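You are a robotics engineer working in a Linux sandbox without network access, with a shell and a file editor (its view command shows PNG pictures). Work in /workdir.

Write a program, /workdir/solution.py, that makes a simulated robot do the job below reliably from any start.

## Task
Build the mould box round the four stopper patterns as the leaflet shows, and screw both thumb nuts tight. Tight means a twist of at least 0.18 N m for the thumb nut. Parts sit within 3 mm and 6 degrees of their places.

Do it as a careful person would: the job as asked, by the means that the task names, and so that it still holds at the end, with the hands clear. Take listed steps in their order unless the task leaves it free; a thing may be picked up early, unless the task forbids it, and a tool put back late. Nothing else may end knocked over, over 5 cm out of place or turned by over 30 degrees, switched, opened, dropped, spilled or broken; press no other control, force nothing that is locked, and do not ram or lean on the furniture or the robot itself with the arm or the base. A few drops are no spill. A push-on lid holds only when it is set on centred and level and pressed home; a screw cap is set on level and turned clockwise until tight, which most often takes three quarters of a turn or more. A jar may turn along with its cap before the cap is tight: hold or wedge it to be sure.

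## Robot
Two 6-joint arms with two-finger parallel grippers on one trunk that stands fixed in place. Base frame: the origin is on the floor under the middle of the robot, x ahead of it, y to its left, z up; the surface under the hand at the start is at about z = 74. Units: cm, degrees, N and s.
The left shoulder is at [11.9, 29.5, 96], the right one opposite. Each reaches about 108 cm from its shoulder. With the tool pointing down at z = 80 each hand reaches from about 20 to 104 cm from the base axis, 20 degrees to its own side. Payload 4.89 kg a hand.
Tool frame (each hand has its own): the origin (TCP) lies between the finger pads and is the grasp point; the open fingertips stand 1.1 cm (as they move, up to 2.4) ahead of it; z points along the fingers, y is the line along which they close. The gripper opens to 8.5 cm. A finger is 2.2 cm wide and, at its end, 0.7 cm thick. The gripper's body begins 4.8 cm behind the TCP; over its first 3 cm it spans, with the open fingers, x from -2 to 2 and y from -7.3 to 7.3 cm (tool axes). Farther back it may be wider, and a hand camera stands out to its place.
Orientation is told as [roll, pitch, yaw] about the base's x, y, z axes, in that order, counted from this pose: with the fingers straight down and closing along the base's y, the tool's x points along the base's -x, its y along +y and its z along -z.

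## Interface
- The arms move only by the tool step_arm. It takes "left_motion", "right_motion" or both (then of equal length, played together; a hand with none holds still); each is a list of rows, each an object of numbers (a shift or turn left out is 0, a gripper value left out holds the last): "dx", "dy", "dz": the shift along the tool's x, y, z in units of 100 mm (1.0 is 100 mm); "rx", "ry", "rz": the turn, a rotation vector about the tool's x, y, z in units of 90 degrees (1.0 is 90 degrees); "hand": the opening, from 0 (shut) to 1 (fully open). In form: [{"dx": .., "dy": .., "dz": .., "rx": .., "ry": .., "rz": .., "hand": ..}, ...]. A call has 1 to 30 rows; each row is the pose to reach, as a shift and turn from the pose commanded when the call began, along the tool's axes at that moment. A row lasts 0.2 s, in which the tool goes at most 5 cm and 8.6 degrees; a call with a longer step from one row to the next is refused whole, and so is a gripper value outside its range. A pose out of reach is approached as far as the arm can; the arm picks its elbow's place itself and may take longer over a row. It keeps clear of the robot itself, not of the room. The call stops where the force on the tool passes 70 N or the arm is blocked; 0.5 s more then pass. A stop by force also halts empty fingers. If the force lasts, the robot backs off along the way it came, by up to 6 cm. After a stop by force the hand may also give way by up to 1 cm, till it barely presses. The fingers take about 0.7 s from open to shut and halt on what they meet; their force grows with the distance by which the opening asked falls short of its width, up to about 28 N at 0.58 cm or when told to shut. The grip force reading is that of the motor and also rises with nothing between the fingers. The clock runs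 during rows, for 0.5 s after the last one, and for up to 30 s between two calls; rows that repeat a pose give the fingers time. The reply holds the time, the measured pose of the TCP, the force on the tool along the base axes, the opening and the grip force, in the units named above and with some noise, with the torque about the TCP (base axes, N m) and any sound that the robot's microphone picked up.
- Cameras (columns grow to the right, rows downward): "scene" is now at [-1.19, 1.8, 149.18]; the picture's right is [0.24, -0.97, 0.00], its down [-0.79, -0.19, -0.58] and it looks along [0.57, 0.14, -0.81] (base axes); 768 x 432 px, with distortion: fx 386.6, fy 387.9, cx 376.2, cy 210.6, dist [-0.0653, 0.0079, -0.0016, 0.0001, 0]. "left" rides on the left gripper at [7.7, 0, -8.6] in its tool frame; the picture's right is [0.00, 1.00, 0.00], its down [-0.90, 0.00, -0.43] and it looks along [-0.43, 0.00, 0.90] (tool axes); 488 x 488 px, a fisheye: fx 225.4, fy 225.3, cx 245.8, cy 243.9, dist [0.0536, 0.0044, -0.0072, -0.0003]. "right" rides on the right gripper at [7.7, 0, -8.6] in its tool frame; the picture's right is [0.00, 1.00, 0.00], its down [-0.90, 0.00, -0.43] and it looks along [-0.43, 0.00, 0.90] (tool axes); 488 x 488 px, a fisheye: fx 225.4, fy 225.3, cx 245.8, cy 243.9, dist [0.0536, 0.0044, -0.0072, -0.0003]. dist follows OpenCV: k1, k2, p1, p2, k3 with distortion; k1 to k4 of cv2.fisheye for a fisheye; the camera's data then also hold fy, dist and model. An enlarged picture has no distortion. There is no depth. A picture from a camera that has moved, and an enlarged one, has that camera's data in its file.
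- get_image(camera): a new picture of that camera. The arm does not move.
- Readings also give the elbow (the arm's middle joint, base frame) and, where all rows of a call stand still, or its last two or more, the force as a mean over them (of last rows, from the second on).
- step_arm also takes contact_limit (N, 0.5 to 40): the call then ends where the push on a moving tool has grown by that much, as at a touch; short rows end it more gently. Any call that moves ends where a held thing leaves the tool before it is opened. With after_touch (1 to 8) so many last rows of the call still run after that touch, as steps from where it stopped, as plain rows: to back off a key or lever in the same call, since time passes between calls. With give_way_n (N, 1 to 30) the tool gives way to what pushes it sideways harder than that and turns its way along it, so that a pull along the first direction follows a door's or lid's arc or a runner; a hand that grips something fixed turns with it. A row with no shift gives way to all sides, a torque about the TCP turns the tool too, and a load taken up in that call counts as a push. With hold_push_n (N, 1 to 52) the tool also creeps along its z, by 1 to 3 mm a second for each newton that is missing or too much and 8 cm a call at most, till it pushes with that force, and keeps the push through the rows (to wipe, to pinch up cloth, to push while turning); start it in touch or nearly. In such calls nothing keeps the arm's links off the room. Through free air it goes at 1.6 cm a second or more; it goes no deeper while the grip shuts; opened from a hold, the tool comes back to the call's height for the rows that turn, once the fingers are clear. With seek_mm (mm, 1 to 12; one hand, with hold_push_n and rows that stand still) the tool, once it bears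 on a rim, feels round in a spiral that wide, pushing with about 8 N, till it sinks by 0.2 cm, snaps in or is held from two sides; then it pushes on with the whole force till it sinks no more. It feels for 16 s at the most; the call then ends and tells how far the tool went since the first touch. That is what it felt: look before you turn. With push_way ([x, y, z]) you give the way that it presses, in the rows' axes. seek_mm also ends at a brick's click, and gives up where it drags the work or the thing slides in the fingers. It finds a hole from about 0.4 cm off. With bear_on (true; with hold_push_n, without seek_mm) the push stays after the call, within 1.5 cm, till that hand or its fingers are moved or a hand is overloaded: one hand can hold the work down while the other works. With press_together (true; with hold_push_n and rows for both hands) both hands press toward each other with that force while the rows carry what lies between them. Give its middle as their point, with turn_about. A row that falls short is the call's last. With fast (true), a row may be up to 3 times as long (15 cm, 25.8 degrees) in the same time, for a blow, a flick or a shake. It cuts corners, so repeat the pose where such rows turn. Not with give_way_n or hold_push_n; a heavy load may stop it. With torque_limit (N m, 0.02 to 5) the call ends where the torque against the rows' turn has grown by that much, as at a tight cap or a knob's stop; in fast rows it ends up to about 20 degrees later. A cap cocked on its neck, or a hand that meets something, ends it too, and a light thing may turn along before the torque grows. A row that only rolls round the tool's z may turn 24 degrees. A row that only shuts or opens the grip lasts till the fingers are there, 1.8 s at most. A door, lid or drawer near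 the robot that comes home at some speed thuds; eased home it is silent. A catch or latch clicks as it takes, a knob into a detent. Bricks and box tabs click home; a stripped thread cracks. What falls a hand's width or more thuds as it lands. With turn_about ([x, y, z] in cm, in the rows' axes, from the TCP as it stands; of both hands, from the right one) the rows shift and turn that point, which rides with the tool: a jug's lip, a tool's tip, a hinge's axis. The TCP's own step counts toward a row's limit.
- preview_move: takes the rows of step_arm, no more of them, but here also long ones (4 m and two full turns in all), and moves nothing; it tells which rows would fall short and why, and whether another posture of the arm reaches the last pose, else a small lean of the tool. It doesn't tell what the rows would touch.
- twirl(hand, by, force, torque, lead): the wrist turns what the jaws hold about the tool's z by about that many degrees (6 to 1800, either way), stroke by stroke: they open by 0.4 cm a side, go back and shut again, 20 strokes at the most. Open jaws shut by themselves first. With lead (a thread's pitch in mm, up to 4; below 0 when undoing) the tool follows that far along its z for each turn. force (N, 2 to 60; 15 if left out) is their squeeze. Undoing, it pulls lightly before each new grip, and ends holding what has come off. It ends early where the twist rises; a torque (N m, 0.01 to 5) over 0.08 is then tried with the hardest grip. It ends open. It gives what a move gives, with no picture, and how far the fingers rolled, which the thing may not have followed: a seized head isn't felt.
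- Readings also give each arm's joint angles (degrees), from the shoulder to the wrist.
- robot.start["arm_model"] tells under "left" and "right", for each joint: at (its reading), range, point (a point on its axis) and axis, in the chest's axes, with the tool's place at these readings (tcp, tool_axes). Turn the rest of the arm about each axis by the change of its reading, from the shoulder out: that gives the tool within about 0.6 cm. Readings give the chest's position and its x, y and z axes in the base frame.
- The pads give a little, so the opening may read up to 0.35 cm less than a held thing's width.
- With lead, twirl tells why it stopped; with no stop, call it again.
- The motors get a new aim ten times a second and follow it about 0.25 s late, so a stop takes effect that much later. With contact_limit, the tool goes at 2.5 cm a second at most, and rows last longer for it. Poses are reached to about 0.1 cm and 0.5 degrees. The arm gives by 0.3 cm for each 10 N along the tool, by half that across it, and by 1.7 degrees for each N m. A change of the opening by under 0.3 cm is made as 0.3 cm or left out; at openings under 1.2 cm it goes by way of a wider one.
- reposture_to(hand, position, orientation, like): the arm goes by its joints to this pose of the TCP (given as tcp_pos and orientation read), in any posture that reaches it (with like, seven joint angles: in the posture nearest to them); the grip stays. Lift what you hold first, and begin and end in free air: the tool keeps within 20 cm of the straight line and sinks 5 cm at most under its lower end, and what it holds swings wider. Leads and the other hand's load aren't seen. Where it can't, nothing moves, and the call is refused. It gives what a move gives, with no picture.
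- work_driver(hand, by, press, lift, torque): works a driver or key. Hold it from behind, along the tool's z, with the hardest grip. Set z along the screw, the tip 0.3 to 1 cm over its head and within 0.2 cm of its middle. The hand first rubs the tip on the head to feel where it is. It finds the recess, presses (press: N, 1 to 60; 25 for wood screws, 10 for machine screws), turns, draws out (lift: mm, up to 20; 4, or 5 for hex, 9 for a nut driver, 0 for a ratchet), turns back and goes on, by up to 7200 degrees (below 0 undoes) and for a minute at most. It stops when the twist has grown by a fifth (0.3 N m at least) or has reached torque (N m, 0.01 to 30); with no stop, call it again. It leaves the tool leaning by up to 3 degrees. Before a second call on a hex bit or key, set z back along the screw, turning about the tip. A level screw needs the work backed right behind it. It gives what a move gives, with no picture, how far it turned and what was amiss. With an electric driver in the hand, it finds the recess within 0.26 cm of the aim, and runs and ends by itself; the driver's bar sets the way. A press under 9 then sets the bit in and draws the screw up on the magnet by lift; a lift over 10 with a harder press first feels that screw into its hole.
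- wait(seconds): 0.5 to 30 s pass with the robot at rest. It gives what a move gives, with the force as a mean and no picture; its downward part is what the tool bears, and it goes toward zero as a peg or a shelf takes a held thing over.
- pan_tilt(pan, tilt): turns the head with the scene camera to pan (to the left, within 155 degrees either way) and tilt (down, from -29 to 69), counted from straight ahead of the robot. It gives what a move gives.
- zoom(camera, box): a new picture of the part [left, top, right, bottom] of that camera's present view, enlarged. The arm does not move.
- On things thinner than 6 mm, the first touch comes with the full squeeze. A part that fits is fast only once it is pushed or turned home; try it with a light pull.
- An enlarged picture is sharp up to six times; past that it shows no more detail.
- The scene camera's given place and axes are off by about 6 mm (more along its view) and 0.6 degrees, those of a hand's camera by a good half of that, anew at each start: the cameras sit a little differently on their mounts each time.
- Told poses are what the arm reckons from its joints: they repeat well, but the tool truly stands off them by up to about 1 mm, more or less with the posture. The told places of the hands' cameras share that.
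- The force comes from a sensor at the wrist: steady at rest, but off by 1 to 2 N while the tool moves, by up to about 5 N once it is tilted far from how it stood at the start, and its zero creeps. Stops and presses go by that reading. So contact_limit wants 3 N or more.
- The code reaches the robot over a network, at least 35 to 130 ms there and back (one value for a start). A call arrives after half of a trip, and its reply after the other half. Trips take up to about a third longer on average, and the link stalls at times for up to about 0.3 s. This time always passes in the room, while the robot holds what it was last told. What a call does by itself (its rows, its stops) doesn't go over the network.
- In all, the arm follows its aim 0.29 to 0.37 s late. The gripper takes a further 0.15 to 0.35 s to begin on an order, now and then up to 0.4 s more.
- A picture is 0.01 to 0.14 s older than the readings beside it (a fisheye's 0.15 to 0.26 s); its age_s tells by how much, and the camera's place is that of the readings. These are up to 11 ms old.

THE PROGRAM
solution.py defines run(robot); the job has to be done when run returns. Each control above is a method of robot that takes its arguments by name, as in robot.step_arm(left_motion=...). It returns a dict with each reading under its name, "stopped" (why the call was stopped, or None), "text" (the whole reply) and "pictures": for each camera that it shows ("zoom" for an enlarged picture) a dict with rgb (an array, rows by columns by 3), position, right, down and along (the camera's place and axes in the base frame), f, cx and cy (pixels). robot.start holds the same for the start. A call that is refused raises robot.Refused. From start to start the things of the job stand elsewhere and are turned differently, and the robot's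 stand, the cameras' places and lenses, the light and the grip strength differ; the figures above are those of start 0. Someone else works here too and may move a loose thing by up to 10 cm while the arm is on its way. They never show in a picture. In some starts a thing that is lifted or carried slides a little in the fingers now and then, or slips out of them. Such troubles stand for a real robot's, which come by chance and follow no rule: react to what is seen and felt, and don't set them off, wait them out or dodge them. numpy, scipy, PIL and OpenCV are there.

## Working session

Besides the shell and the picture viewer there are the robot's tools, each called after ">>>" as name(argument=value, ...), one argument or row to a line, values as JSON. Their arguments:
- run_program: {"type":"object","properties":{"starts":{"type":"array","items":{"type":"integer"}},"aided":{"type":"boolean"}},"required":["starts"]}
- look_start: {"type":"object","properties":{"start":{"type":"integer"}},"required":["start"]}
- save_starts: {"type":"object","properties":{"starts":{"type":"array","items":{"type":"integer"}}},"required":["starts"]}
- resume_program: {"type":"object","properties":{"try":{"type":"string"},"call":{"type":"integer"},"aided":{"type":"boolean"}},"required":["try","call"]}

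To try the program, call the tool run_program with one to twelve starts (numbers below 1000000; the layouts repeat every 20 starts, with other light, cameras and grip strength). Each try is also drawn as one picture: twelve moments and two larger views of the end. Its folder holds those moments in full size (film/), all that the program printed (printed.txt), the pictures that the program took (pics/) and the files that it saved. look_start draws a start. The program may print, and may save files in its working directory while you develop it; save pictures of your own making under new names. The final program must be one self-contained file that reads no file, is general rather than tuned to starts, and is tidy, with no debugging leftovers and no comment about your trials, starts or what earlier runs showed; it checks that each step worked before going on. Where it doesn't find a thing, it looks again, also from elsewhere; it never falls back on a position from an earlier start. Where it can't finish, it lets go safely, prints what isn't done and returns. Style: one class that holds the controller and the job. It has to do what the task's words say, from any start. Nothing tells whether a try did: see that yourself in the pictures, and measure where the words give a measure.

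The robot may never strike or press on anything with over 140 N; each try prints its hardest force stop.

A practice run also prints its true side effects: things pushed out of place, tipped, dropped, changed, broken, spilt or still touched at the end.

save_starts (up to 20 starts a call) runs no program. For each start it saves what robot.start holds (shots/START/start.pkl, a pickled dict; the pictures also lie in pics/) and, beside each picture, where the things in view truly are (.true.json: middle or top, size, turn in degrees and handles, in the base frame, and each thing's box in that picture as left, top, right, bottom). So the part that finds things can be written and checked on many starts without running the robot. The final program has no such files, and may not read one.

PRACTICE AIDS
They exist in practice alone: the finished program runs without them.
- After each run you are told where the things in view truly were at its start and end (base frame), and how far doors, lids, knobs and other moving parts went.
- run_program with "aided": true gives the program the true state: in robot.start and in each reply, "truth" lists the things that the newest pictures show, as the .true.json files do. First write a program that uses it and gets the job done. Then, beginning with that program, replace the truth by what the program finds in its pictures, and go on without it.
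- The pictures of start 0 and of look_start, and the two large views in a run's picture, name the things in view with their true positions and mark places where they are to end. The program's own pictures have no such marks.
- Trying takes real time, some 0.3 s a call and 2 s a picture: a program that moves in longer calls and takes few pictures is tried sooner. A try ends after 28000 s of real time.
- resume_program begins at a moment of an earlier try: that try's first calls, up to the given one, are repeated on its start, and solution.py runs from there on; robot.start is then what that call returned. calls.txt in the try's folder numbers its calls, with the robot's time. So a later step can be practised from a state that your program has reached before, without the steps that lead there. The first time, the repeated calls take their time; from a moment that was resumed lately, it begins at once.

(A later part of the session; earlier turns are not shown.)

```bash
cd /workdir && grep -E "FAKE|plate again|fit plate|TROUBLE" runs/017_start50/log.txt | cut -c1-200 | head -60; grep -E "FAKE|plate again|fit plate|TROUBLE" runs/017_start43/log.txt | cut -c1-160 | head -70 | tail -30
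```

```text
  fit plate #44 base plate [71.22,1.07,74.01] yaw 92.69 d [-0.25,0.05,0.01] [-0.,0.,0.12] q 0.00 sup 0.98
  fit plate #46 base plate [71.21,1.09,74.] yaw 92.69 d [0.01,0.01,-0.01] [-0.,-0.,-0.] q 0.00 sup 0.97
FAKE plate [71.21,1.09] 92.69 -> [71.59,6.43] 90.60
  fit plate #52 base plate [70.99,6.51,74.] yaw 92.65 d [0.09,0.6,-0.01] [0.,0.,2.05] q 0.00 sup 0.39
plate again [71.27,1.08,74.] 92.66 [0.3666501605605262, 0.9973433939595135, 0.289774455701936, 0.2942109436954798]
  fit plate #57 base plate [71.22,1.09,74.01] yaw 92.68 d [0.01,0.05,0.01] [0.,-0.,0.02] q 0.00 sup 1.00
  fit plate #59 base plate [71.21,1.07,74.01] yaw 92.65 d [-0.01,0.,-0.] [-0.,-0.,-0.03] q 0.00 sup 0.99
  fit plate #65 base plate [71.24,1.09,74.01] yaw 92.66 d [0.02,-0.02,0.] [0.,0.,0.01] q 0.00 sup 1.00
  fit plate #67 base plate [71.22,1.1,74.02] yaw 92.70 d [0.,0.02,0.01] [-0.,-0.,0.04] q 0.00 sup 0.97
  fit plate #73 base plate [71.24,1.07,73.98] yaw 92.67 d [-0.02,-0.02,-0.04] [0.,-0.,-0.04] q 0.00 sup 1.00
  fit plate #75 base plate [71.22,1.07,73.98] yaw 92.67 d [0.,0.02,-0.] [-0.,-0.,0.01] q 0.00 sup 1.00
  fit plate #81 base plate [71.22,1.09,74.02] yaw 92.68 d [0.02,-0.,0.04] [-0.,0.,0.01] q 0.00 sup 0.97
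  fit plate #83 base plate [71.19,1.1,74.05] yaw 92.68 d [0.01,0.04,0.03] [-0.,0.,-0.] q 0.00 sup 1.00
  fit plate #89 base plate [71.23,1.12,74.02] yaw 92.66 d [0.02,-0.05,-0.03] [0.,-0.,-0.01] q 0.00 sup 0.96
  fit plate #91 base plate [71.2,1.11,74.05] yaw 92.66 d [-0.01,0.04,0.03] [-0.,-0.,-0.] q 0.00 sup 0.95
FAKE plate [71.2,1.11] 92.66 -> [66.46,-2.59] 85.71
  fit plate #97 base plate [66.47,-2.57,73.97] yaw 85.07 d [0.01,-0.01,-0.07] [0.,-0.,-0.64] q 0.00 sup 0.13
plate again [71.27,1.07,74.] 92.62 [0.13603320039604427, 0.9971666869213397, 0.3302373581011352, 0.25311217569070554]
  fit plate #102 base plate [71.22,1.07,74.02] yaw 92.67 d [0.01,0.05,0.02] [0.,0.,0.05] q 0.00 sup 0.98
  fit plate #104 base plate [71.18,1.1,74.03] yaw 92.64 d [0.02,0.04,0.01] [-0.,0.,-0.03] q 0.00 sup 0.92
  fit plate #114 base plate [71.25,1.09,74.] yaw 92.65 d [-0.01,-0.07,-0.04] [0.,0.,0.01] q 0.00 sup 0.99
  fit plate #116 base plate [71.2,1.1,74.05] yaw 92.70 d [0.01,0.05,0.06] [0.,0.,0.04] q 0.00 sup 0.97
  fit plate #122 base plate [71.23,1.33,74.] yaw 92.60 d [0.23,-0.04,-0.06] [0.,-0.,-0.1] q 0.00 sup 0.97
  fit plate #124 base plate [71.26,1.3,74.03] yaw 92.59 d [-0.04,-0.03,0.03] [0.,0.,-0.01] q 0.00 sup 0.96
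  fit plate #130 base plate [71.23,1.09,74.03] yaw 92.65 d [-0.21,0.05,-0.] [-0.,-0.,0.06] q 0.00 sup 0.96
  fit plate #132 base plate [71.19,1.13,74.04] yaw 92.68 d [0.05,0.04,0.01] [0.,0.,0.04] q 0.00 sup 0.96
FAKE plate [71.19,1.13] 92.68 -> [78.86,1.77] 88.83
  fit plate #138 base plate [78.71,1.48,73.85] yaw 89.99 d [-0.29,0.15,-0.19] [0.,-0.,1.16] q 0.00 sup 0.32
plate again [71.25,1.34,74.] 92.59 [0.32125537576249474, 0.9818278735000919, 0.3237218575963243]
  fit plate #143 base plate [71.26,1.33,74.01] yaw 92.55 d [-0.01,-0.01,0.01] [-0.,-0.,-0.04] q 0.00 sup 1.00
  fit plate #145 base plate [71.27,1.35,74.02] yaw 92.56 d [0.02,-0.01,0.] [-0.,-0.,0.01] q 0.00 sup 0.97
  fit plate #155 base plate [71.27,1.33,74.01] yaw 92.59 d [-0.02,0.,-0.01] [0.,0.,0.04] q 0.00 sup 1.00
  fit plate #157 base plate [71.25,1.33,74.03] yaw 92.55 d [0.,0.02,0.02] [-0.,0.,-0.04] q 0.00 sup 1.00
  fit plate #163 base plate [71.24,1.33,74.] yaw 92.57 d [-0.,0.01,-0.03] [0.,-0.,0.01] q 0.00 sup 0.99
  fit plate #165 base plate [71.25,1.32,74.03] yaw 92.59 d [-0.01,-0.01,0.04] [-0.,0.,0.03] q 0.00 sup 0.98
FAKE plate [71.25,1.32] 92.59 -> [72.1,10.25] 92.12
  fit plate #171 base plate [71.9,10.11,74.01] yaw 92.33 d [-0.13,0.2,-0.03] [0.,-0.,0.21] q 0.00 sup 0.17
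plate again [71.26,1.33,74.] 92.58 [0.3485856846139085, 0.9935344827586207, 0.2755632582322357, 0.16389846628075605]
  fit plate #176 base plate [71.27,1.3,74.02] yaw 92.57 d [-0.03,-0.01,0.02] [-0.,-0.,-0.01] q 0.00 sup 0.99
  fit plate #178 base plate [71.25,1.31,74.01] yaw 92.58 d [0.01,0.02,-0.01] [0.,-0.,0.01] q 0.00 sup 1.00
  fit plate #184 base plate [71.27,1.32,74.] yaw 92.56 d [0.01,-0.02,-0.01] [-0.,0.,-0.02] q 0.00 sup 1.00
  fit plate #186 base plate [71.26,1.32,74.01] yaw 92.57 d [0.,0.,0.01] [-0.,0.,0.01] q 0.00 sup 1.00
  fit plate #192 base plate [71.24,1.32,74.03] yaw 92.57 d [0.,0.02,0.03] [0.,-0.,0.01] q 0.00 sup 1.00
  fit plate #194 base plate [71.23,1.33,74.05] yaw 92.57 d [0.01,0.01,0.02] [-0.,-0.,0.] q 0.00 sup 1.00
FAKE plate [71.23,1.33] 92.57 -> [73.77,-2.76] 94.80
  fit plate #200 base plate [73.57,-2.81,73.98] yaw 96.68 d [-0.03,0.21,-0.07] [0.,0.,1.89] q 0.00 sup 0.14
plate again [73.85,-2.71,74.05] 92.69 [0.4730244149946548, 0.4588235294117647, 0.23119990311722957, 0.1427540133871183]
  fit plate #205 base plate [73.95,-2.63,74.] yaw 92.47 d [0.08,-0.11,-0.05] [0.,-0.,-0.22] q 0.00 sup 0.10
plate again [73.86,-2.72,74.05] 92.66 [0.45526375304113664, 0.4396887159533074, 0.20222776838531573, 0.11570513815291635]
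  fit plate #210 base plate [73.9,-2.61,74.] yaw 92.27 d [0.1,-0.04,-0.05] [0.,-0.,-0.38] q 0.00 sup 0.11
plate again [73.84,-2.7,74.05] 92.67 [0.4615780210814752, 0.45525291828793774, 0.19426097461930197, 0.12436164410157396]
  fit plate #215 base plate [73.91,-2.55,74.] yaw 92.33 d [0.15,-0.08,-0.05] [0.,-0.,-0.34] q 0.00 sup 0.10
plate again [73.85,-2.69,74.05] 92.72 [0.48257287557601736, 0.4280155642023346, 0.20089509450412008, 0.12512345690473975]
TROUBLE RuntimeError('the clamp bar did not go home')
  fit plate #225 base plate [73.92,-2.62,74.] yaw 92.79 d [0.07,-0.07,-0.05] [0.,-0.,0.06] q 0.00 sup 0.09
plate again [68.9,0.95,74.] 92.53 [0.44698324167821135, 0.46332046332046334, 0.20841032845123636, 0.11752056297936961]
  fit plate #230 base plate [68.54,0.97,74.01] yaw 92.59 d [0.04,0.36,0.01] [-0.,-0.,0.06] q 0.00 sup 0.47
plate again [69.73,0.99,74.] 92.48 [0.5977011494252874, 0.42105263157894735, 0.22173327707798235, 0.2315270935960591]
  fit plate #235 base plate [69.53,1.01,73.99] yaw 92.67 d [0.03,0.2,-0.01] [-0.,-0.,0.19] q 0.00 sup 0.52
  fit plate #237 base plate [69.62,1.04,74.] yaw 93.59 d [0.03,-0.09,0.] [0.,-0.,0.91] q 0.00 sup 0.37
  fit plate #175 base plate [59.58,10.88,74.01] yaw 90.16 d [-0.03,0.04,0.01] [0.,0.,-0.03] q 0.00 sup 0.98
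  fit plate #181 base plate [59.62,10.93,74.03] yaw 90.18 d [0.04,-0.04,0.02] [-0.,-0.,0.02] q 0.00 sup 0.95
  fit plate #183 base plate [59.61,10.92,74.01] yaw 90.17 d [-0.,0.01,-0.02] [0.,0.,-0.01] q 0.00 sup 0.93
  fit plate #187 base plate [59.61,10.9,74.03] yaw 90.16 d [-0.02,0.01,0.02] [-0.,-0.,-0.01] q 0.00 sup 0.92
  fit plate #189 base plate [59.61,10.93,74.03] yaw 90.19 d [0.03,-0.,-0.] [-0.,-0.,0.03] q 0.00 sup 0.94
  fit plate #195 base plate [59.6,10.92,74.05] yaw 90.23 d [-0.01,0.01,0.02] [-0.,-0.,0.04] q 0.00 sup 0.96
  fit plate #197 base plate [59.62,10.91,74.03] yaw 90.22 d [-0.01,-0.02,-0.02] [-0.,0.,-0.01] q 0.00 sup 0.89
  fit plate #201 base plate [59.61,10.91,74.06] yaw 90.26 d [-0.,0.01,0.03] [0.,-0.,0.04] q 0.00 sup 0.96
  fit plate #203 base plate [59.62,10.91,74.05] yaw 90.20 d [0.,-0.01,-0.01] [-0.,0.,-0.05] q 0.00 sup 0.90
FAKE plate [59.62,10.91] 90.20 -> [62.17,6.83] 92.43
  fit plate #209 base plate [62.21,6.65,73.98] yaw 92.84 d [-0.18,-0.04,-0.07] [0.,-0.,0.41] q 0.00 sup 0.41
plate again [56.94,10.91,74.] 90.24 [0.462541672008232, 0.5432098765432098, 0.3702043465559337, 0.2407280432240611]
  fit plate #214 base plate [56.94,10.88,74.] yaw 90.11 d [-0.03,0.,-0.] [0.,0.,-0.13] q 0.00 sup 0.53
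  fit plate #216 base plate [56.96,11.01,74.01] yaw 90.19 d [0.13,-0.02,0.01] [-0.,-0.,0.08] q 0.00 sup 0.35
plate again [56.9,10.9,74.] 90.17 [0.5903614457831325, 0.5878787878787879, 0.18106695572355805, 0.21665536851393924]
  fit plate #221 base plate [56.96,10.88,74.] yaw 90.17 d [-0.02,-0.06,-0.] [0.,0.,0.] q 0.00 sup 0.51
  fit plate #223 base plate [56.97,10.88,74.] yaw 90.18 d [-0.,-0.,0.] [0.,0.,0.] q 0.00 sup 0.26
plate again [56.97,10.89,74.] 90.14 [0.5357142857142857, 0.5123456790123457, 0.20544945454510377, 0.1343404833747625]
  fit plate #228 base plate [56.94,10.88,74.] yaw 90.15 d [-0.01,0.02,0.] [0.,0.,0.] q 0.00 sup 0.55
  fit plate #230 base plate [56.98,10.76,74.] yaw 90.16 d [-0.12,-0.04,-0.] [-0.,0.,0.01] q 0.00 sup 0.43
plate again [57.24,10.92,74.] 90.14 [0.5375, 0.330188679245283, 0.17378577907476073, 0.22986457706576757]
TROUBLE RuntimeError('the clamp bar did not go home')
  fit plate #240 base plate [56.97,10.88,73.99] yaw 90.21 d [-0.04,0.27,-0.01] [-0.,-0.,0.07] q 0.00 sup 0.51
  fit plate #242 base plate [56.94,10.77,74.] yaw 90.16 d [-0.11,0.03,0.] [0.,0.,-0.05] q 0.00 sup 0.32
plate again [57.24,10.91,73.99] 90.26 [0.5357142857142857, 0.4583333333333333, 0.37585362714556286, 0.21112131358501904]
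  fit plate #247 base plate [56.97,10.89,73.98] yaw 90.19 d [-0.02,0.27,-0.01] [0.,0.,-0.06] q 0.00 sup 0.51
  fit plate #249 base plate [56.95,10.68,73.99] yaw 90.17 d [-0.21,0.02,0.01] [0.,0.,-0.02] q 0.00 sup 0.30
plate again [57.13,10.91,73.98] 90.21 [0.5497076023391813, 0.5402298850574713, 0.3538794150673329, 0.13978667871633746]
  fit plate #254 base plate [56.96,10.88,73.99] yaw 90.17 d [-0.03,0.17,0.01] [0.,-0.,-0.03] q 0.00 sup 0.51
  fit plate #256 base plate [56.95,11.01,74.] yaw 90.16 d [0.13,0.01,0.01] [0.,0.,-0.01] q 0.00 sup 0.33
```

```bash
cd /workdir && sed -n 1,470p src/a_core.py
```

```text
"""Builds the mould box of the leaflet with two arms and their hand cameras.

Lengths are in cm and angles in degrees. A pose is a 4 x 4 matrix. A part's own
frame has its origin in the middle of its foot and z upward, as it is built in.
"""
import re
from collections import Counter
from functools import lru_cache
from itertools import combinations, product, takewhile
from types import SimpleNamespace

import cv2
import numpy as np
from scipy import ndimage
from scipy.optimize import least_squares
from scipy.spatial import ConvexHull
from scipy.spatial.transform import Rotation

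# ---------------------------------------------------------------------- geometry

UP = np.array([0.0, 0.0, 1.0])
TOOL_DOWN = np.diag([-1.0, 1.0, -1.0])


def turn(vector):
    return Rotation.from_rotvec(np.asarray(vector, float), degrees=True).as_matrix()


def turn_vector(matrix):
    return Rotation.from_matrix(matrix[:3, :3]).as_rotvec(degrees=True)


def pose(place=(0, 0, 0), axes=np.eye(3)):
    matrix = np.eye(4)
    matrix[:3, :3], matrix[:3, 3] = axes, place
    return matrix


def upright(x, y, z, yaw=0.0):
    return pose((x, y, z), turn((0, 0, yaw)))


def nudge(step):
    """The pose of a shift (first three numbers) and a rotation vector (last three)."""
    return pose(step[:3], turn(step[3:]))


def step_of(frame):
    return np.r_[frame[:3, 3], turn_vector(frame)]


def rigid(frame):
    """The pose without the rounding errors that its axes have gathered."""
    return nudge(step_of(frame))


def raised(frame, height):
    return pose(height * UP) @ frame


def inverse(frame):
    return pose(-frame[:3, :3].T @ frame[:3, 3], frame[:3, :3].T)


def carry(frame, points):
    return np.asarray(points, float) @ frame[:3, :3].T + frame[:3, 3]


def yaw_of(frame):
    return np.degrees(np.arctan2(frame[1, 0], frame[0, 0]))


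def tilt_of(frame):
    return np.degrees(np.arccos(np.clip(frame[2, 2], -1, 1)))


def wrap(angle, period=360.0):
    return (angle + period / 2) % period - period / 2


def gap(first, second):
    """The distance of two poses, seen from above."""
    return float(np.hypot(*(first[:2, 3] - second[:2, 3])))


def circle(radius, z, x=0.0, y=0.0, count=40):
    angle = np.linspace(0, 2 * np.pi, count, endpoint=False)
    return np.c_[x + radius * np.cos(angle), y + radius * np.sin(angle), np.full(count, z)]


def rectangle(half_x, half_y, z, x=0.0, y=0.0):
    return np.array([(x + i * half_x, y + j * half_y, z)
                     for i, j in ((1, 1), (-1, 1), (-1, -1), (1, -1))], float)


def lathe(profile, x=0.0, y=0.0, count=40):
    """The corners of a convex body of revolution, from its (radius, z) profile."""
    return np.vstack([circle(radius, z, x, y, count) for radius, z in profile])


def block(half_x, half_y, low, high, x=0.0, y=0.0, bevel=0.0):
    levels = [(0, low), (0, high)] if not bevel else [
        (bevel, low), (0, low + bevel), (0, high - bevel), (bevel, high)]
    return np.vstack([rectangle(half_x - cut, half_y - cut, z, x, y) for cut, z in levels])


# ---------------------------------------------------------------------- the kit

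TABLE = 74.0
DECK = 1.8                          # the top of the base plate, over its foot
QUARTERS = ((1, 1), (-1, 1), (-1, -1), (1, -1))
RING_X = (-5.1, -1.7, 1.7, 5.1)
DOME_PINS = [(3.4 * i, 2.72 * j) for i, j in QUARTERS]
POCKET_X, POCKET_Y, POCKET_DEPTH = 8.5, 4.2, 1.0
POCKETS = [(POCKET_X * i, POCKET_Y * j) for i, j in QUARTERS]
STUD_X, STUD_TOP = 11.2, 9.7
WALL_HEIGHT, BAR_HEIGHT = 6.0, 1.0
SHANK = lathe([(1.06, 0), (1.06, 1.9)])


def shape(name, colour, solids, marks=(), bores=(), fold=0, foot=0.0, pinch=(0, 0, 0), rests=(0, 87), tilts=None):
    """A kind of part: convex solids, closed lines on its top and bottom faces, and bores as (radius, x).

    After fold degrees it looks the same again (0 if round), and it is laid out foot cm over
    the table. pinch tells how wide it is where it is gripped, how high up that is, and how
    far the fingertips reach past there. rests are the tilts at which it may be laid on the table,
    and tilts (about its x and y) those at which it is looked for after a fall."""
    corners = np.vstack(solids)
    half, height = np.abs(corners[:, :2]).max(0), corners[:, 2].max()
    bores = [[circle(radius, z, x) for z in (0, height)] for radius, x in bores]
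    return SimpleNamespace(name=name, colour=colour, solids=solids, corners=corners, bores=bores, fold=fold,
                           marks=list(marks) + sum(bores, []), foot=foot, half=half, height=height, rests=rests,
                           tilts=tilts or [(tilt, 0) for tilt in range(0, 91 if fold >= 90 else 181, 30)],
                           width=pinch[0], waist=pinch[1], bite=pinch[2], size=max(half[0], height / 2),
                           flat=fold == 180, ends_alike=fold >= 90)


def wall(name, half, pinch):
    return shape(name, "white", [block(half, 0.205, 0, WALL_HEIGHT)], fold=180, foot=0.5, pinch=pinch, rests=(0, 90),
                 marks=[rectangle(half, 0.205, z) for z in (0, WALL_HEIGHT)], tilts=[(0, 0), (45, 0), (90, 0)])


def octagon(profile):
    return lathe(profile, count=8) @ turn((0, 0, 22.5))


PLATE = shape("base plate", "white", [block(12.785, 6.78, DECK - 0.01, DECK)], fold=180, marks=(
    [circle(1.33, DECK, x) for x in RING_X] + [rectangle(1.15, 1.15, DECK, x, y) for x, y in POCKETS]))
STUDS = shape("studs", "white", [lathe([(0.3, DECK), (0.3, STUD_TOP)], i * STUD_X, count=12) for i in (-1, 1)])
PINS = shape("pins", "white", [lathe([(0.3, DECK), (0.3, DECK + 1.05)], x, count=12) for x in RING_X]
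             + [lathe([(0.26, DECK), (0.26, DECK + 0.7)], x, y, count=12) for x, y in DOME_PINS])
PATTERNS = {
    "red": shape("ball pattern", "red", pinch=(2.72, 3.05, 1.1), solids=[SHANK, lathe(
        [(1.38 * np.sin(a), 3.05 + 1.38 * np.cos(a)) for a in np.linspace(0.05, 2.6, 16)])]),
    "yellow": shape("faceted pattern", "yellow", pinch=(2.6, 3.05, 1.1), fold=45, marks=[octagon([(0.71, 4.45)])],
                    solids=[SHANK, octagon([(1.0, 1.9), (1.43, 2.53), (1.43, 3.59), (0.71, 4.45)])],
                    rests=(0, 87, 180)),
    "green": shape("pointed pattern", "green", pinch=(2.62, 2.7, 1.1), solids=[SHANK, lathe(
        [(1.0, 1.9), (1.23, 2.15), (1.32, 2.6), (1.2, 3.2), (0.95, 3.8), (0.18, 5.03)])]),
    "blue": shape("drum pattern", "blue", pinch=(2.68, 2.8, 1.1), rests=(0, 87, 180), solids=[SHANK, lathe(
        [(1.06, 1.85), (1.35, 2.0), (1.35, 3.52), (1.16, 3.91)])]),
}
DOME = shape("locating dome", "yellow", pinch=(1.38, 0.75, 0.45), rests=(0, 90), tilts=[(0, 0), (90, 0)],
             solids=[lathe([(0.68, 0)] + [(0.68 * np.cos(a), 1.19 + 0.58 * np.sin(a))
                                          for a in np.linspace(0, 1.5, 7)])])
POST = shape("corner post", "black", pinch=(2.0, 5.7, 1.2), fold=90, rests=(0, 90), solids=[
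    block(0.5, 0.5, 0, 7.0)] + [block(0.375, 0.375, 0, 7.0, 0.625 * i, 0.625 * j, bevel=0.15) for i, j in QUARTERS])
LONG_WALL = wall("long wall", 7.91, pinch=(0.4, 4.9, 1.1))
SHORT_WALL = wall("short wall", 3.61, pinch=(0.4, 5.3, 0.7))
WALLS = (LONG_WALL, SHORT_WALL)
BAR = shape("clamp bar", "blue", [block(12.79, 1.405, 0, BAR_HEIGHT)], pinch=(2.8, 0.5, 0.8), fold=180, foot=1.2,
            bores=((0.7, 0), (0.48, -STUD_X), (0.48, STUD_X)), rests=(0, 90),
            tilts=[(0, 0), (90, 0), (0, 10), (0, 22), (60, 15)])
NUT = shape("thumb nut", "yellow", pinch=(2.72, 0.9, 0.55), rests=(0, 90, 180),
            marks=[circle(0.44, 1.39), circle(0.75, 0)],
            solids=[lathe([(0.75, 0), (0.75, 0.39)]), lathe([(1.41, 0.39), (1.41, 1.32), (1.34, 1.39)])])
FUNNEL = shape("funnel", "orange", pinch=(4.38, 3.75, 1.0), rests=(0, 62, 88, 180), marks=[circle(2.07, 4.24)],
               solids=[lathe([(0.51, 0), (0.51, 1.3)]), lathe([(0.7, 1.3), (2.2, 3.23), (2.2, 4.24)])])
STAND = shape("bar stand", "wood", [block(7.5, 0.6, -1.2, -0.4)] + [block(0.6, 2.6, -1.2, 0, x) for x in (-7.5, 7.5)])
RACK = shape("rack", "wood", [block(10.0, 6.4, -0.5, 1.4)])
SLOTS = [(LONG_WALL, 0, 4.4), (LONG_WALL, 0, 0), (SHORT_WALL, -4.8, -4.4), (SHORT_WALL, 4.8, -4.4)]
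RACKED = shape("racked walls", "white", [kind.corners + (x, y, 0) for kind, x, y in SLOTS], fold=180, foot=0.5)
LOOSE_KINDS = [BAR, FUNNEL, *PATTERNS.values(), NUT, POST, DOME]


def placed(kind, frame):
    return [carry(frame, solid) for solid in kind.solids]


def solids_of(things):
    return [solid for kind, frame in things for solid in placed(kind, frame)]


def middle_of(kind, frame):
    return carry(frame, (0, 0, kind.height / 2))


def heights(kind, frame):
    return carry(frame, kind.corners)[:, 2]


def turned(kind, vector):
    """A turn about the part's middle, in its own frame."""
    return pose((0, 0, kind.height / 2), turn(vector)) @ pose((0, 0, -kind.height / 2))


def on_table(kind, frame):
    return raised(frame, TABLE - heights(kind, frame).min())


def levelled(kind, frame):
    """The pose, turned about the part's middle till its axis is plumb or the nearest of its flat sides is level."""
    axis, middle = np.abs(frame[2, :3]).argmax() if kind.ends_alike else 2, middle_of(kind, frame)
    swing, _ = Rotation.align_vectors(UP, np.copysign(1, frame[2, axis]) * frame[:3, axis])
    return pose(middle, swing.as_matrix()) @ pose(-middle) @ frame


def spins(kind):
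    """The turns of a part's frame that leave its shape as it is."""
    flips = [pose(), turned(kind, (180, 0, 0))][:1 + kind.ends_alike]
    return [flip @ upright(0, 0, 0, angle) for flip, angle in product(flips, range(0, 360, kind.fold or 15))]


def is_home(kind, place, frame):
    """Whether a part's pose is within the allowed distance and tilt of its place. A nut need not be run down yet."""
    off = (middle_of(kind, place) - middle_of(kind, frame)) * (1, 1, 0.55 if kind is NUT else 1)
    return np.linalg.norm(off) < 0.28 and tilt_of(inverse(place) @ frame) < 5


def leaflet(colours):
    """The seats on the plate for each of the leaflet's steps, given the colours of the plate's rings.

    A seat's pose is that of the gripped part, with the fingers closing along its y. It may
    be turned by the turns. The part is caught depth cm over it, the hand keeps aside of
    the part's axis by that much along the plate's y, and it may lean if it is roomy."""
    def seat(kind, x, y, z, depth, yaw=0.0, turns=(0, 180), aside=0.0, roomy=False):
        return SimpleNamespace(kind=kind, pose=upright(x, y, z, yaw), depth=depth, turns=turns,
                               aside=aside, roomy=roomy, filled=False)

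    rim = DECK + WALL_HEIGHT
    top = rim + BAR_HEIGHT
    return [[seat(PATTERNS[colour], x, 0, DECK, 1.05, 22.5 * (colour == "yellow"))
             for colour, x in zip(colours, RING_X)],
            [seat(DOME, x, y, DECK, 0.7, 90, aside=0.4 * np.sign(y)) for x, y in DOME_PINS],
            [seat(POST, x, y, DECK - POCKET_DEPTH, POCKET_DEPTH, turns=range(0, 360, 90)) for x, y in POCKETS],
            [seat(LONG_WALL, 0, i * POCKET_Y, DECK, WALL_HEIGHT, roomy=True) for i in (-1, 1)]
            + [seat(SHORT_WALL, i * POCKET_X, 0, DECK, WALL_HEIGHT, 90, roomy=True) for i in (-1, 1)],
            [seat(BAR, 0, 0, rim, STUD_TOP - rim, roomy=True)],
            [seat(NUT, i * STUD_X, 0, top, STUD_TOP - top, turns=range(0, 360, 30)) for i in (-1, 1)],
            [seat(FUNNEL, 0, 0, top - 1.3, 1.3, turns=range(0, 360, 30), roomy=True)]]


# ---------------------------------------------------------------------- the arms

SIDES = {"left": 1, "right": -1}
WIDE_OPEN = 8.5
GAPE = 1.4          # how much wider than a part the fingers open
MOUNT = pose((7.68, 0, -8.555), turn((0, -25.54, 0)) @ turn((0, 0, 90)))     # a hand's camera, as told


def other_side(side):
    return "left" if side == "right" else "right"


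def tip_reach(opening):
    """How far the fingertips stand ahead of the TCP."""
    return float(np.interp(opening, (0.5, 1.45, 2.65, 4.43, 6.05, 8.53), (2.44, 2.42, 2.38, 2.19, 1.87, 1.07)))


def finger_solids(opening):
    """Pads, their backs and the linkages, in the tool frame."""
    tip, inner, solids = tip_reach(opening), opening / 2, []
    for side in (-1, 1):
        linkage = [(1.5, inner, tip - 3.8), (1.5, inner + 1.4, tip - 3.7), (1.3, inner + 3.3, tip - 4.3),
                   (1.9, inner / 2, -3.6), (1.3, 7.0, -7.0), (1.5, 6.8, -8.2), (2.0, 0.5, -8.2)]
        solids += [block(1.1, 0.35, tip - 3.8, tip, y=side * (inner + 0.35)),
                   block(0.8, 0.35, tip - 4.2, tip - 0.6, y=side * (inner + 1.05)),
                   np.array([(i * x, side * y, z) for x, y, z in linkage for i in (-1, 1)])]
    return solids


PALM = block(1.5, 2.0, -8.0, -4.6)
HAND_BODY = [PALM, lathe([(3.8, -22.0), (3.8, -10.0)], count=12),
             block(1.3, 1.8, -12.0, -8.2, x=-4.3), block(1.8, 1.4, -12.0, -8.2, x=8.1)]


def edge_points(solid, spacing=1.0):
    """Points along the edges of a convex solid."""
    edges = {tuple(sorted(pair)) for face in ConvexHull(solid).simplices for pair in combinations(face, 2)}
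    points = np.vstack([np.linspace(solid[i], solid[j], int(np.linalg.norm(solid[i] - solid[j]) / spacing) + 2)
                        for i, j in edges])
    return points[np.unique(np.round(points / (0.6 * spacing)), axis=0, return_index=True)[1]]


@lru_cache(maxsize=None)
def hand_points(opening):
    return np.vstack([edge_points(solid, 0.9) for solid in finger_solids(opening)]
                     + [edge_points(solid, 2.5) for solid in HAND_BODY])


def box_points(low, high, spacing):
    """Points all over the faces of a box."""
    grid = np.array(list(product(*(np.linspace(a, b, int(np.ceil((b - a) / spacing)) + 1) for a, b in zip(low, high)))))
    return grid[(np.isclose(grid, low) | np.isclose(grid, high)).any(1)]


@lru_cache(maxsize=None)
def pad_points(opening):
    """Points all over the pads and their backs, in the tool frame."""
    solids = finger_solids(opening)
    return np.vstack([box_points(solid.min(0), solid.max(0), 0.55) for solid in solids[:2] + solids[3:5]])


def hand_pose(place, yaw, lean=0.0):
    """The tool pointing down, with its fingertips swung ahead about their closing line by lean."""
    return pose(place, turn((0, 0, yaw)) @ turn((0, -lean, 0)) @ TOOL_DOWN)


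def posture(side, tool):
    """How the arm stands with the tool at a pose: what is left of its reach and of its wrist's
    roll, the tool's yaw counted on from the arm's heading, and the wrist's joints."""
    shoulder = np.array([6.0, 42.0 * SIDES[side], 96.0])
    wrist = tool[:3, 3] - 24.2 * tool[:3, 2]
    out = wrist - shoulder
    heading = np.arctan2(out[1], out[0]) + SIDES[side] * np.arcsin(13.4 / max(np.hypot(*out[:2]), 13.4))
    across = np.array([-np.sin(heading), np.cos(heading), 0.0])
    link = np.cross(tool[:3, 2], across)
    link /= np.linalg.norm(link)
    forearm = wrist - 10 * link + 13.4 * SIDES[side] * across
    span = np.linalg.norm(forearm - shoulder)
    roll = np.degrees(np.arccos(np.clip(-link @ tool[:3, 0], -1, 1)))
    twist = wrap(np.degrees(np.arctan2(-tool[0, 1], tool[1, 1]) - heading))
    return SimpleNamespace(reach=min(81.7 - span, span - 21), roll=175 - max(roll, abs(twist)),
                           yaw=np.degrees(heading) + twist, joints=np.array([wrist, wrist - 10 * link, forearm]))


def reachable(side, tool):
    arm = posture(side, tool)
    return arm.reach > 1.0 and arm.roll > 8


def strain(side, tool):
    """A cost that rises as the arm nears its limits or reaches across to the other side."""
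    arm = posture(side, tool)
    return (2 * ramp(arm.reach, 8, 1) + ramp(arm.roll, 60, 8) + 0.2 * ramp(arm.roll, 175, 60)
            + 3 * ramp(tool[1, 3] * SIDES[side], 0, -45))


def crowding(room):
    """A cost that rises as the room round the hand shrinks."""
    return float(np.interp(room, (-3, 0, 0.4, 1.0, 2.0), (60, 25, 8, 1.5, 0)))


def pinching(room):
    """The like for the room round the pads, where that is known exactly."""
    return float(np.interp(room, (-1, -0.1, 0, 0.1, 0.25, 0.6), (80, 30, 14, 7, 2, 0)))


def pulled_in(side, tool):
    """The pose, shifted toward the shoulder as far as the arm's reach calls for."""
    inward = np.array([6.0, 42.0 * SIDES[side], tool[2, 3]]) - tool[:3, 3]
    for _ in range(4):
        short = 0.9 - posture(side, tool).reach
        if short < 0.01 or np.linalg.norm(inward) < 50:
            break
        tool = pose(short * inward / np.linalg.norm(inward)) @ tool
    return tool


def between(side, start, goal, stride=4.0):
    """Poses from start to goal, a row apart, that keep the wrist's roll within its range."""
    yaws = [posture(side, tool).yaw for tool in (start, goal)]
    swings = [turn_vector(turn((0, 0, -yaw)) @ tool[:3, :3] @ TOOL_DOWN) for yaw, tool in zip(yaws, (start, goal))]
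    shift, swing = goal[:3, 3] - start[:3, 3], swings[1] - swings[0]
    count = int(max(np.linalg.norm(shift) / stride, np.hypot(yaws[1] - yaws[0], np.linalg.norm(swing)) / 7.8)) + 1
    return [pose(start[:3, 3] + share * shift, turn((0, 0, yaws[0] + share * (yaws[1] - yaws[0])))
                 @ turn(swings[0] + share * swing) @ TOOL_DOWN) for share in np.arange(1, count + 1) / count]


def route(side, start, goal, z, back):
    """Poses that go up to the level z, across (back cm nearer to the robot) and down to the goal."""
    high = [raised(tool, max(z - tool[2, 3], 0)) for tool in (start, goal)]
    near = [pose((-np.clip(tool[0, 3] - 60, 0, back), 0, 0)) @ tool for tool in high]
    corners = [start, high[0], near[0], near[1], high[1], goal]
    return [pulled_in(side, tool) for first, second in zip(corners, corners[1:])
            if second is goal or not np.allclose(first, second) for tool in between(side, first, second)]


# ---------------------------------------------------------------------- grips


def pinch_pose(kind, slant, pitch=0.0, aside=0.0):
    """The tool's pose in the frame of a part that it grips.

    Both are tipped about the closing line: the part by pitch, and the tool by slant. A slanting
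    hand grips near the pads' lower corner, and a part on its side is gripped well off its foot."""
    corner = 0.7 * np.clip(slant / 30, -1, 1)
    waist = max(kind.waist, 1.1) if 45 < abs(pitch) < 135 else kind.waist
    pad = np.array([corner + aside, 0, tip_reach(kind.width) - kind.bite])
    return hand_pose((0, 0, waist), 0, pitch + slant) @ pose(-pad)


def edge_pinch(kind):
    """The tool's pose in the frame of a flat part that it grips by its long edges, near one end."""
    place = (min(kind.half[0] - 0.7, 5.0), tip_reach(kind.height) - kind.half[1] + 0.05, kind.height / 2)
    return pose(place, turn((90, 0, 0)))


def fingertips(opening):
    return rectangle(1.1, opening / 2 + 0.7, tip_reach(opening))


def grasp_of(width, cost=0.0, **others):
    """A way to take hold of a part, which is as wide as that between the fingers.

    spin turns the part's frame so that the fingers close along its y, or along its z if they take it
    edgewise. The part is tipped by pitch and the tool by slant. steps counts how often the part has to be
    laid down before it can be brought upright. A rough grasp only serves to get the part into the open,
    with the tool set off by shift along its y. With a way, the part is not lifted but dragged that far."""
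    return SimpleNamespace(**{"width": width, "cost": cost, "opening": width + GAPE, "spin": pose(), "edgewise": False,
                              "pitch": 0, "slant": 0, "steps": 0, "rough": False, "shift": 0, "way": None, **others})


def grasps(kind, frame):
    """The ways to grip a part squarely where it rests, the handiest first."""
    found = []
    for spin in spins(kind):
        up = (frame @ spin)[2, :3]
        if kind.flat and up[1] > 0.993:
            found.append(grasp_of(kind.height, 12, spin=spin, edgewise=True, steps=1))
        if abs(up[1]) < (0.75 if kind.flat else 0.14):
            pitch = np.degrees(np.arctan2(-up[0], up[2]))
            for slant in range(-45, 46, 15):
                steps = int((abs(wrap(pitch + slant)) + 38) // 90)
                found.append(grasp_of(kind.width, 12 * steps + abs(slant) / 10 + 10 * up[1] ** 2,
                                      spin=spin, slant=slant, pitch=pitch, steps=steps))
    return sorted(found, key=lambda grasp: grasp.cost)


def pinch_lines(kind):
    """The lines through a part along which flat pads hold it, as middle, direction and length (own frame)."""
    centre, sizes = np.array([0, 0, kind.height / 2]), np.r_[2 * kind.half, kind.height]
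    if not kind.ends_alike:
        lines = [(kind.waist * UP, spin[:3, 1], kind.width) for spin in spins(kind)]
        return lines + [(centre, way * UP, kind.height) for way in (-1, 1) if kind is not FUNNEL]
    lines = []
    for axis in np.flatnonzero(sizes < WIDE_OPEN - 1):
        spans = (sizes / 2 - 0.4) * (np.arange(3) != axis) * (sizes > 2.9)
        for offset in product(*(np.linspace(-span, span, 2 * min(int(np.ceil(span / 1.4)), 6) + 1) for span in spans)):
            lines += [(centre + offset, way * np.eye(3)[axis], sizes[axis]) for way in (-1, 1)]
    return lines


def lays(kind, grip):
    """How a held part may be turned to rest on the table, with the tool pointing down more or less."""
    def askew(rest):
        tool = rest @ inverse(grip)
        return tool[2, 2] + 0.3 * abs(tool[2, 1])

    rests = [min((turned(kind, (tilt, 0, 0)) @ spin for spin in spins(kind)), key=askew) for tilt in kind.rests]
    return [rest for rest in rests if askew(rest) < -0.54]


def rough_grasps(kind, frame):
    """All sorts of ways to get the pads on a part that lies awkwardly, each with its pinch, the surest first."""
    found, corners = [], carry(frame, kind.corners)
    for (point, line, width), slant in product(pinch_lines(kind), range(-45, 46, 15)):
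        closing, point = frame[:3, :3] @ line, carry(frame, point)
        if abs(closing[2]) > 0.75:
            continue
```

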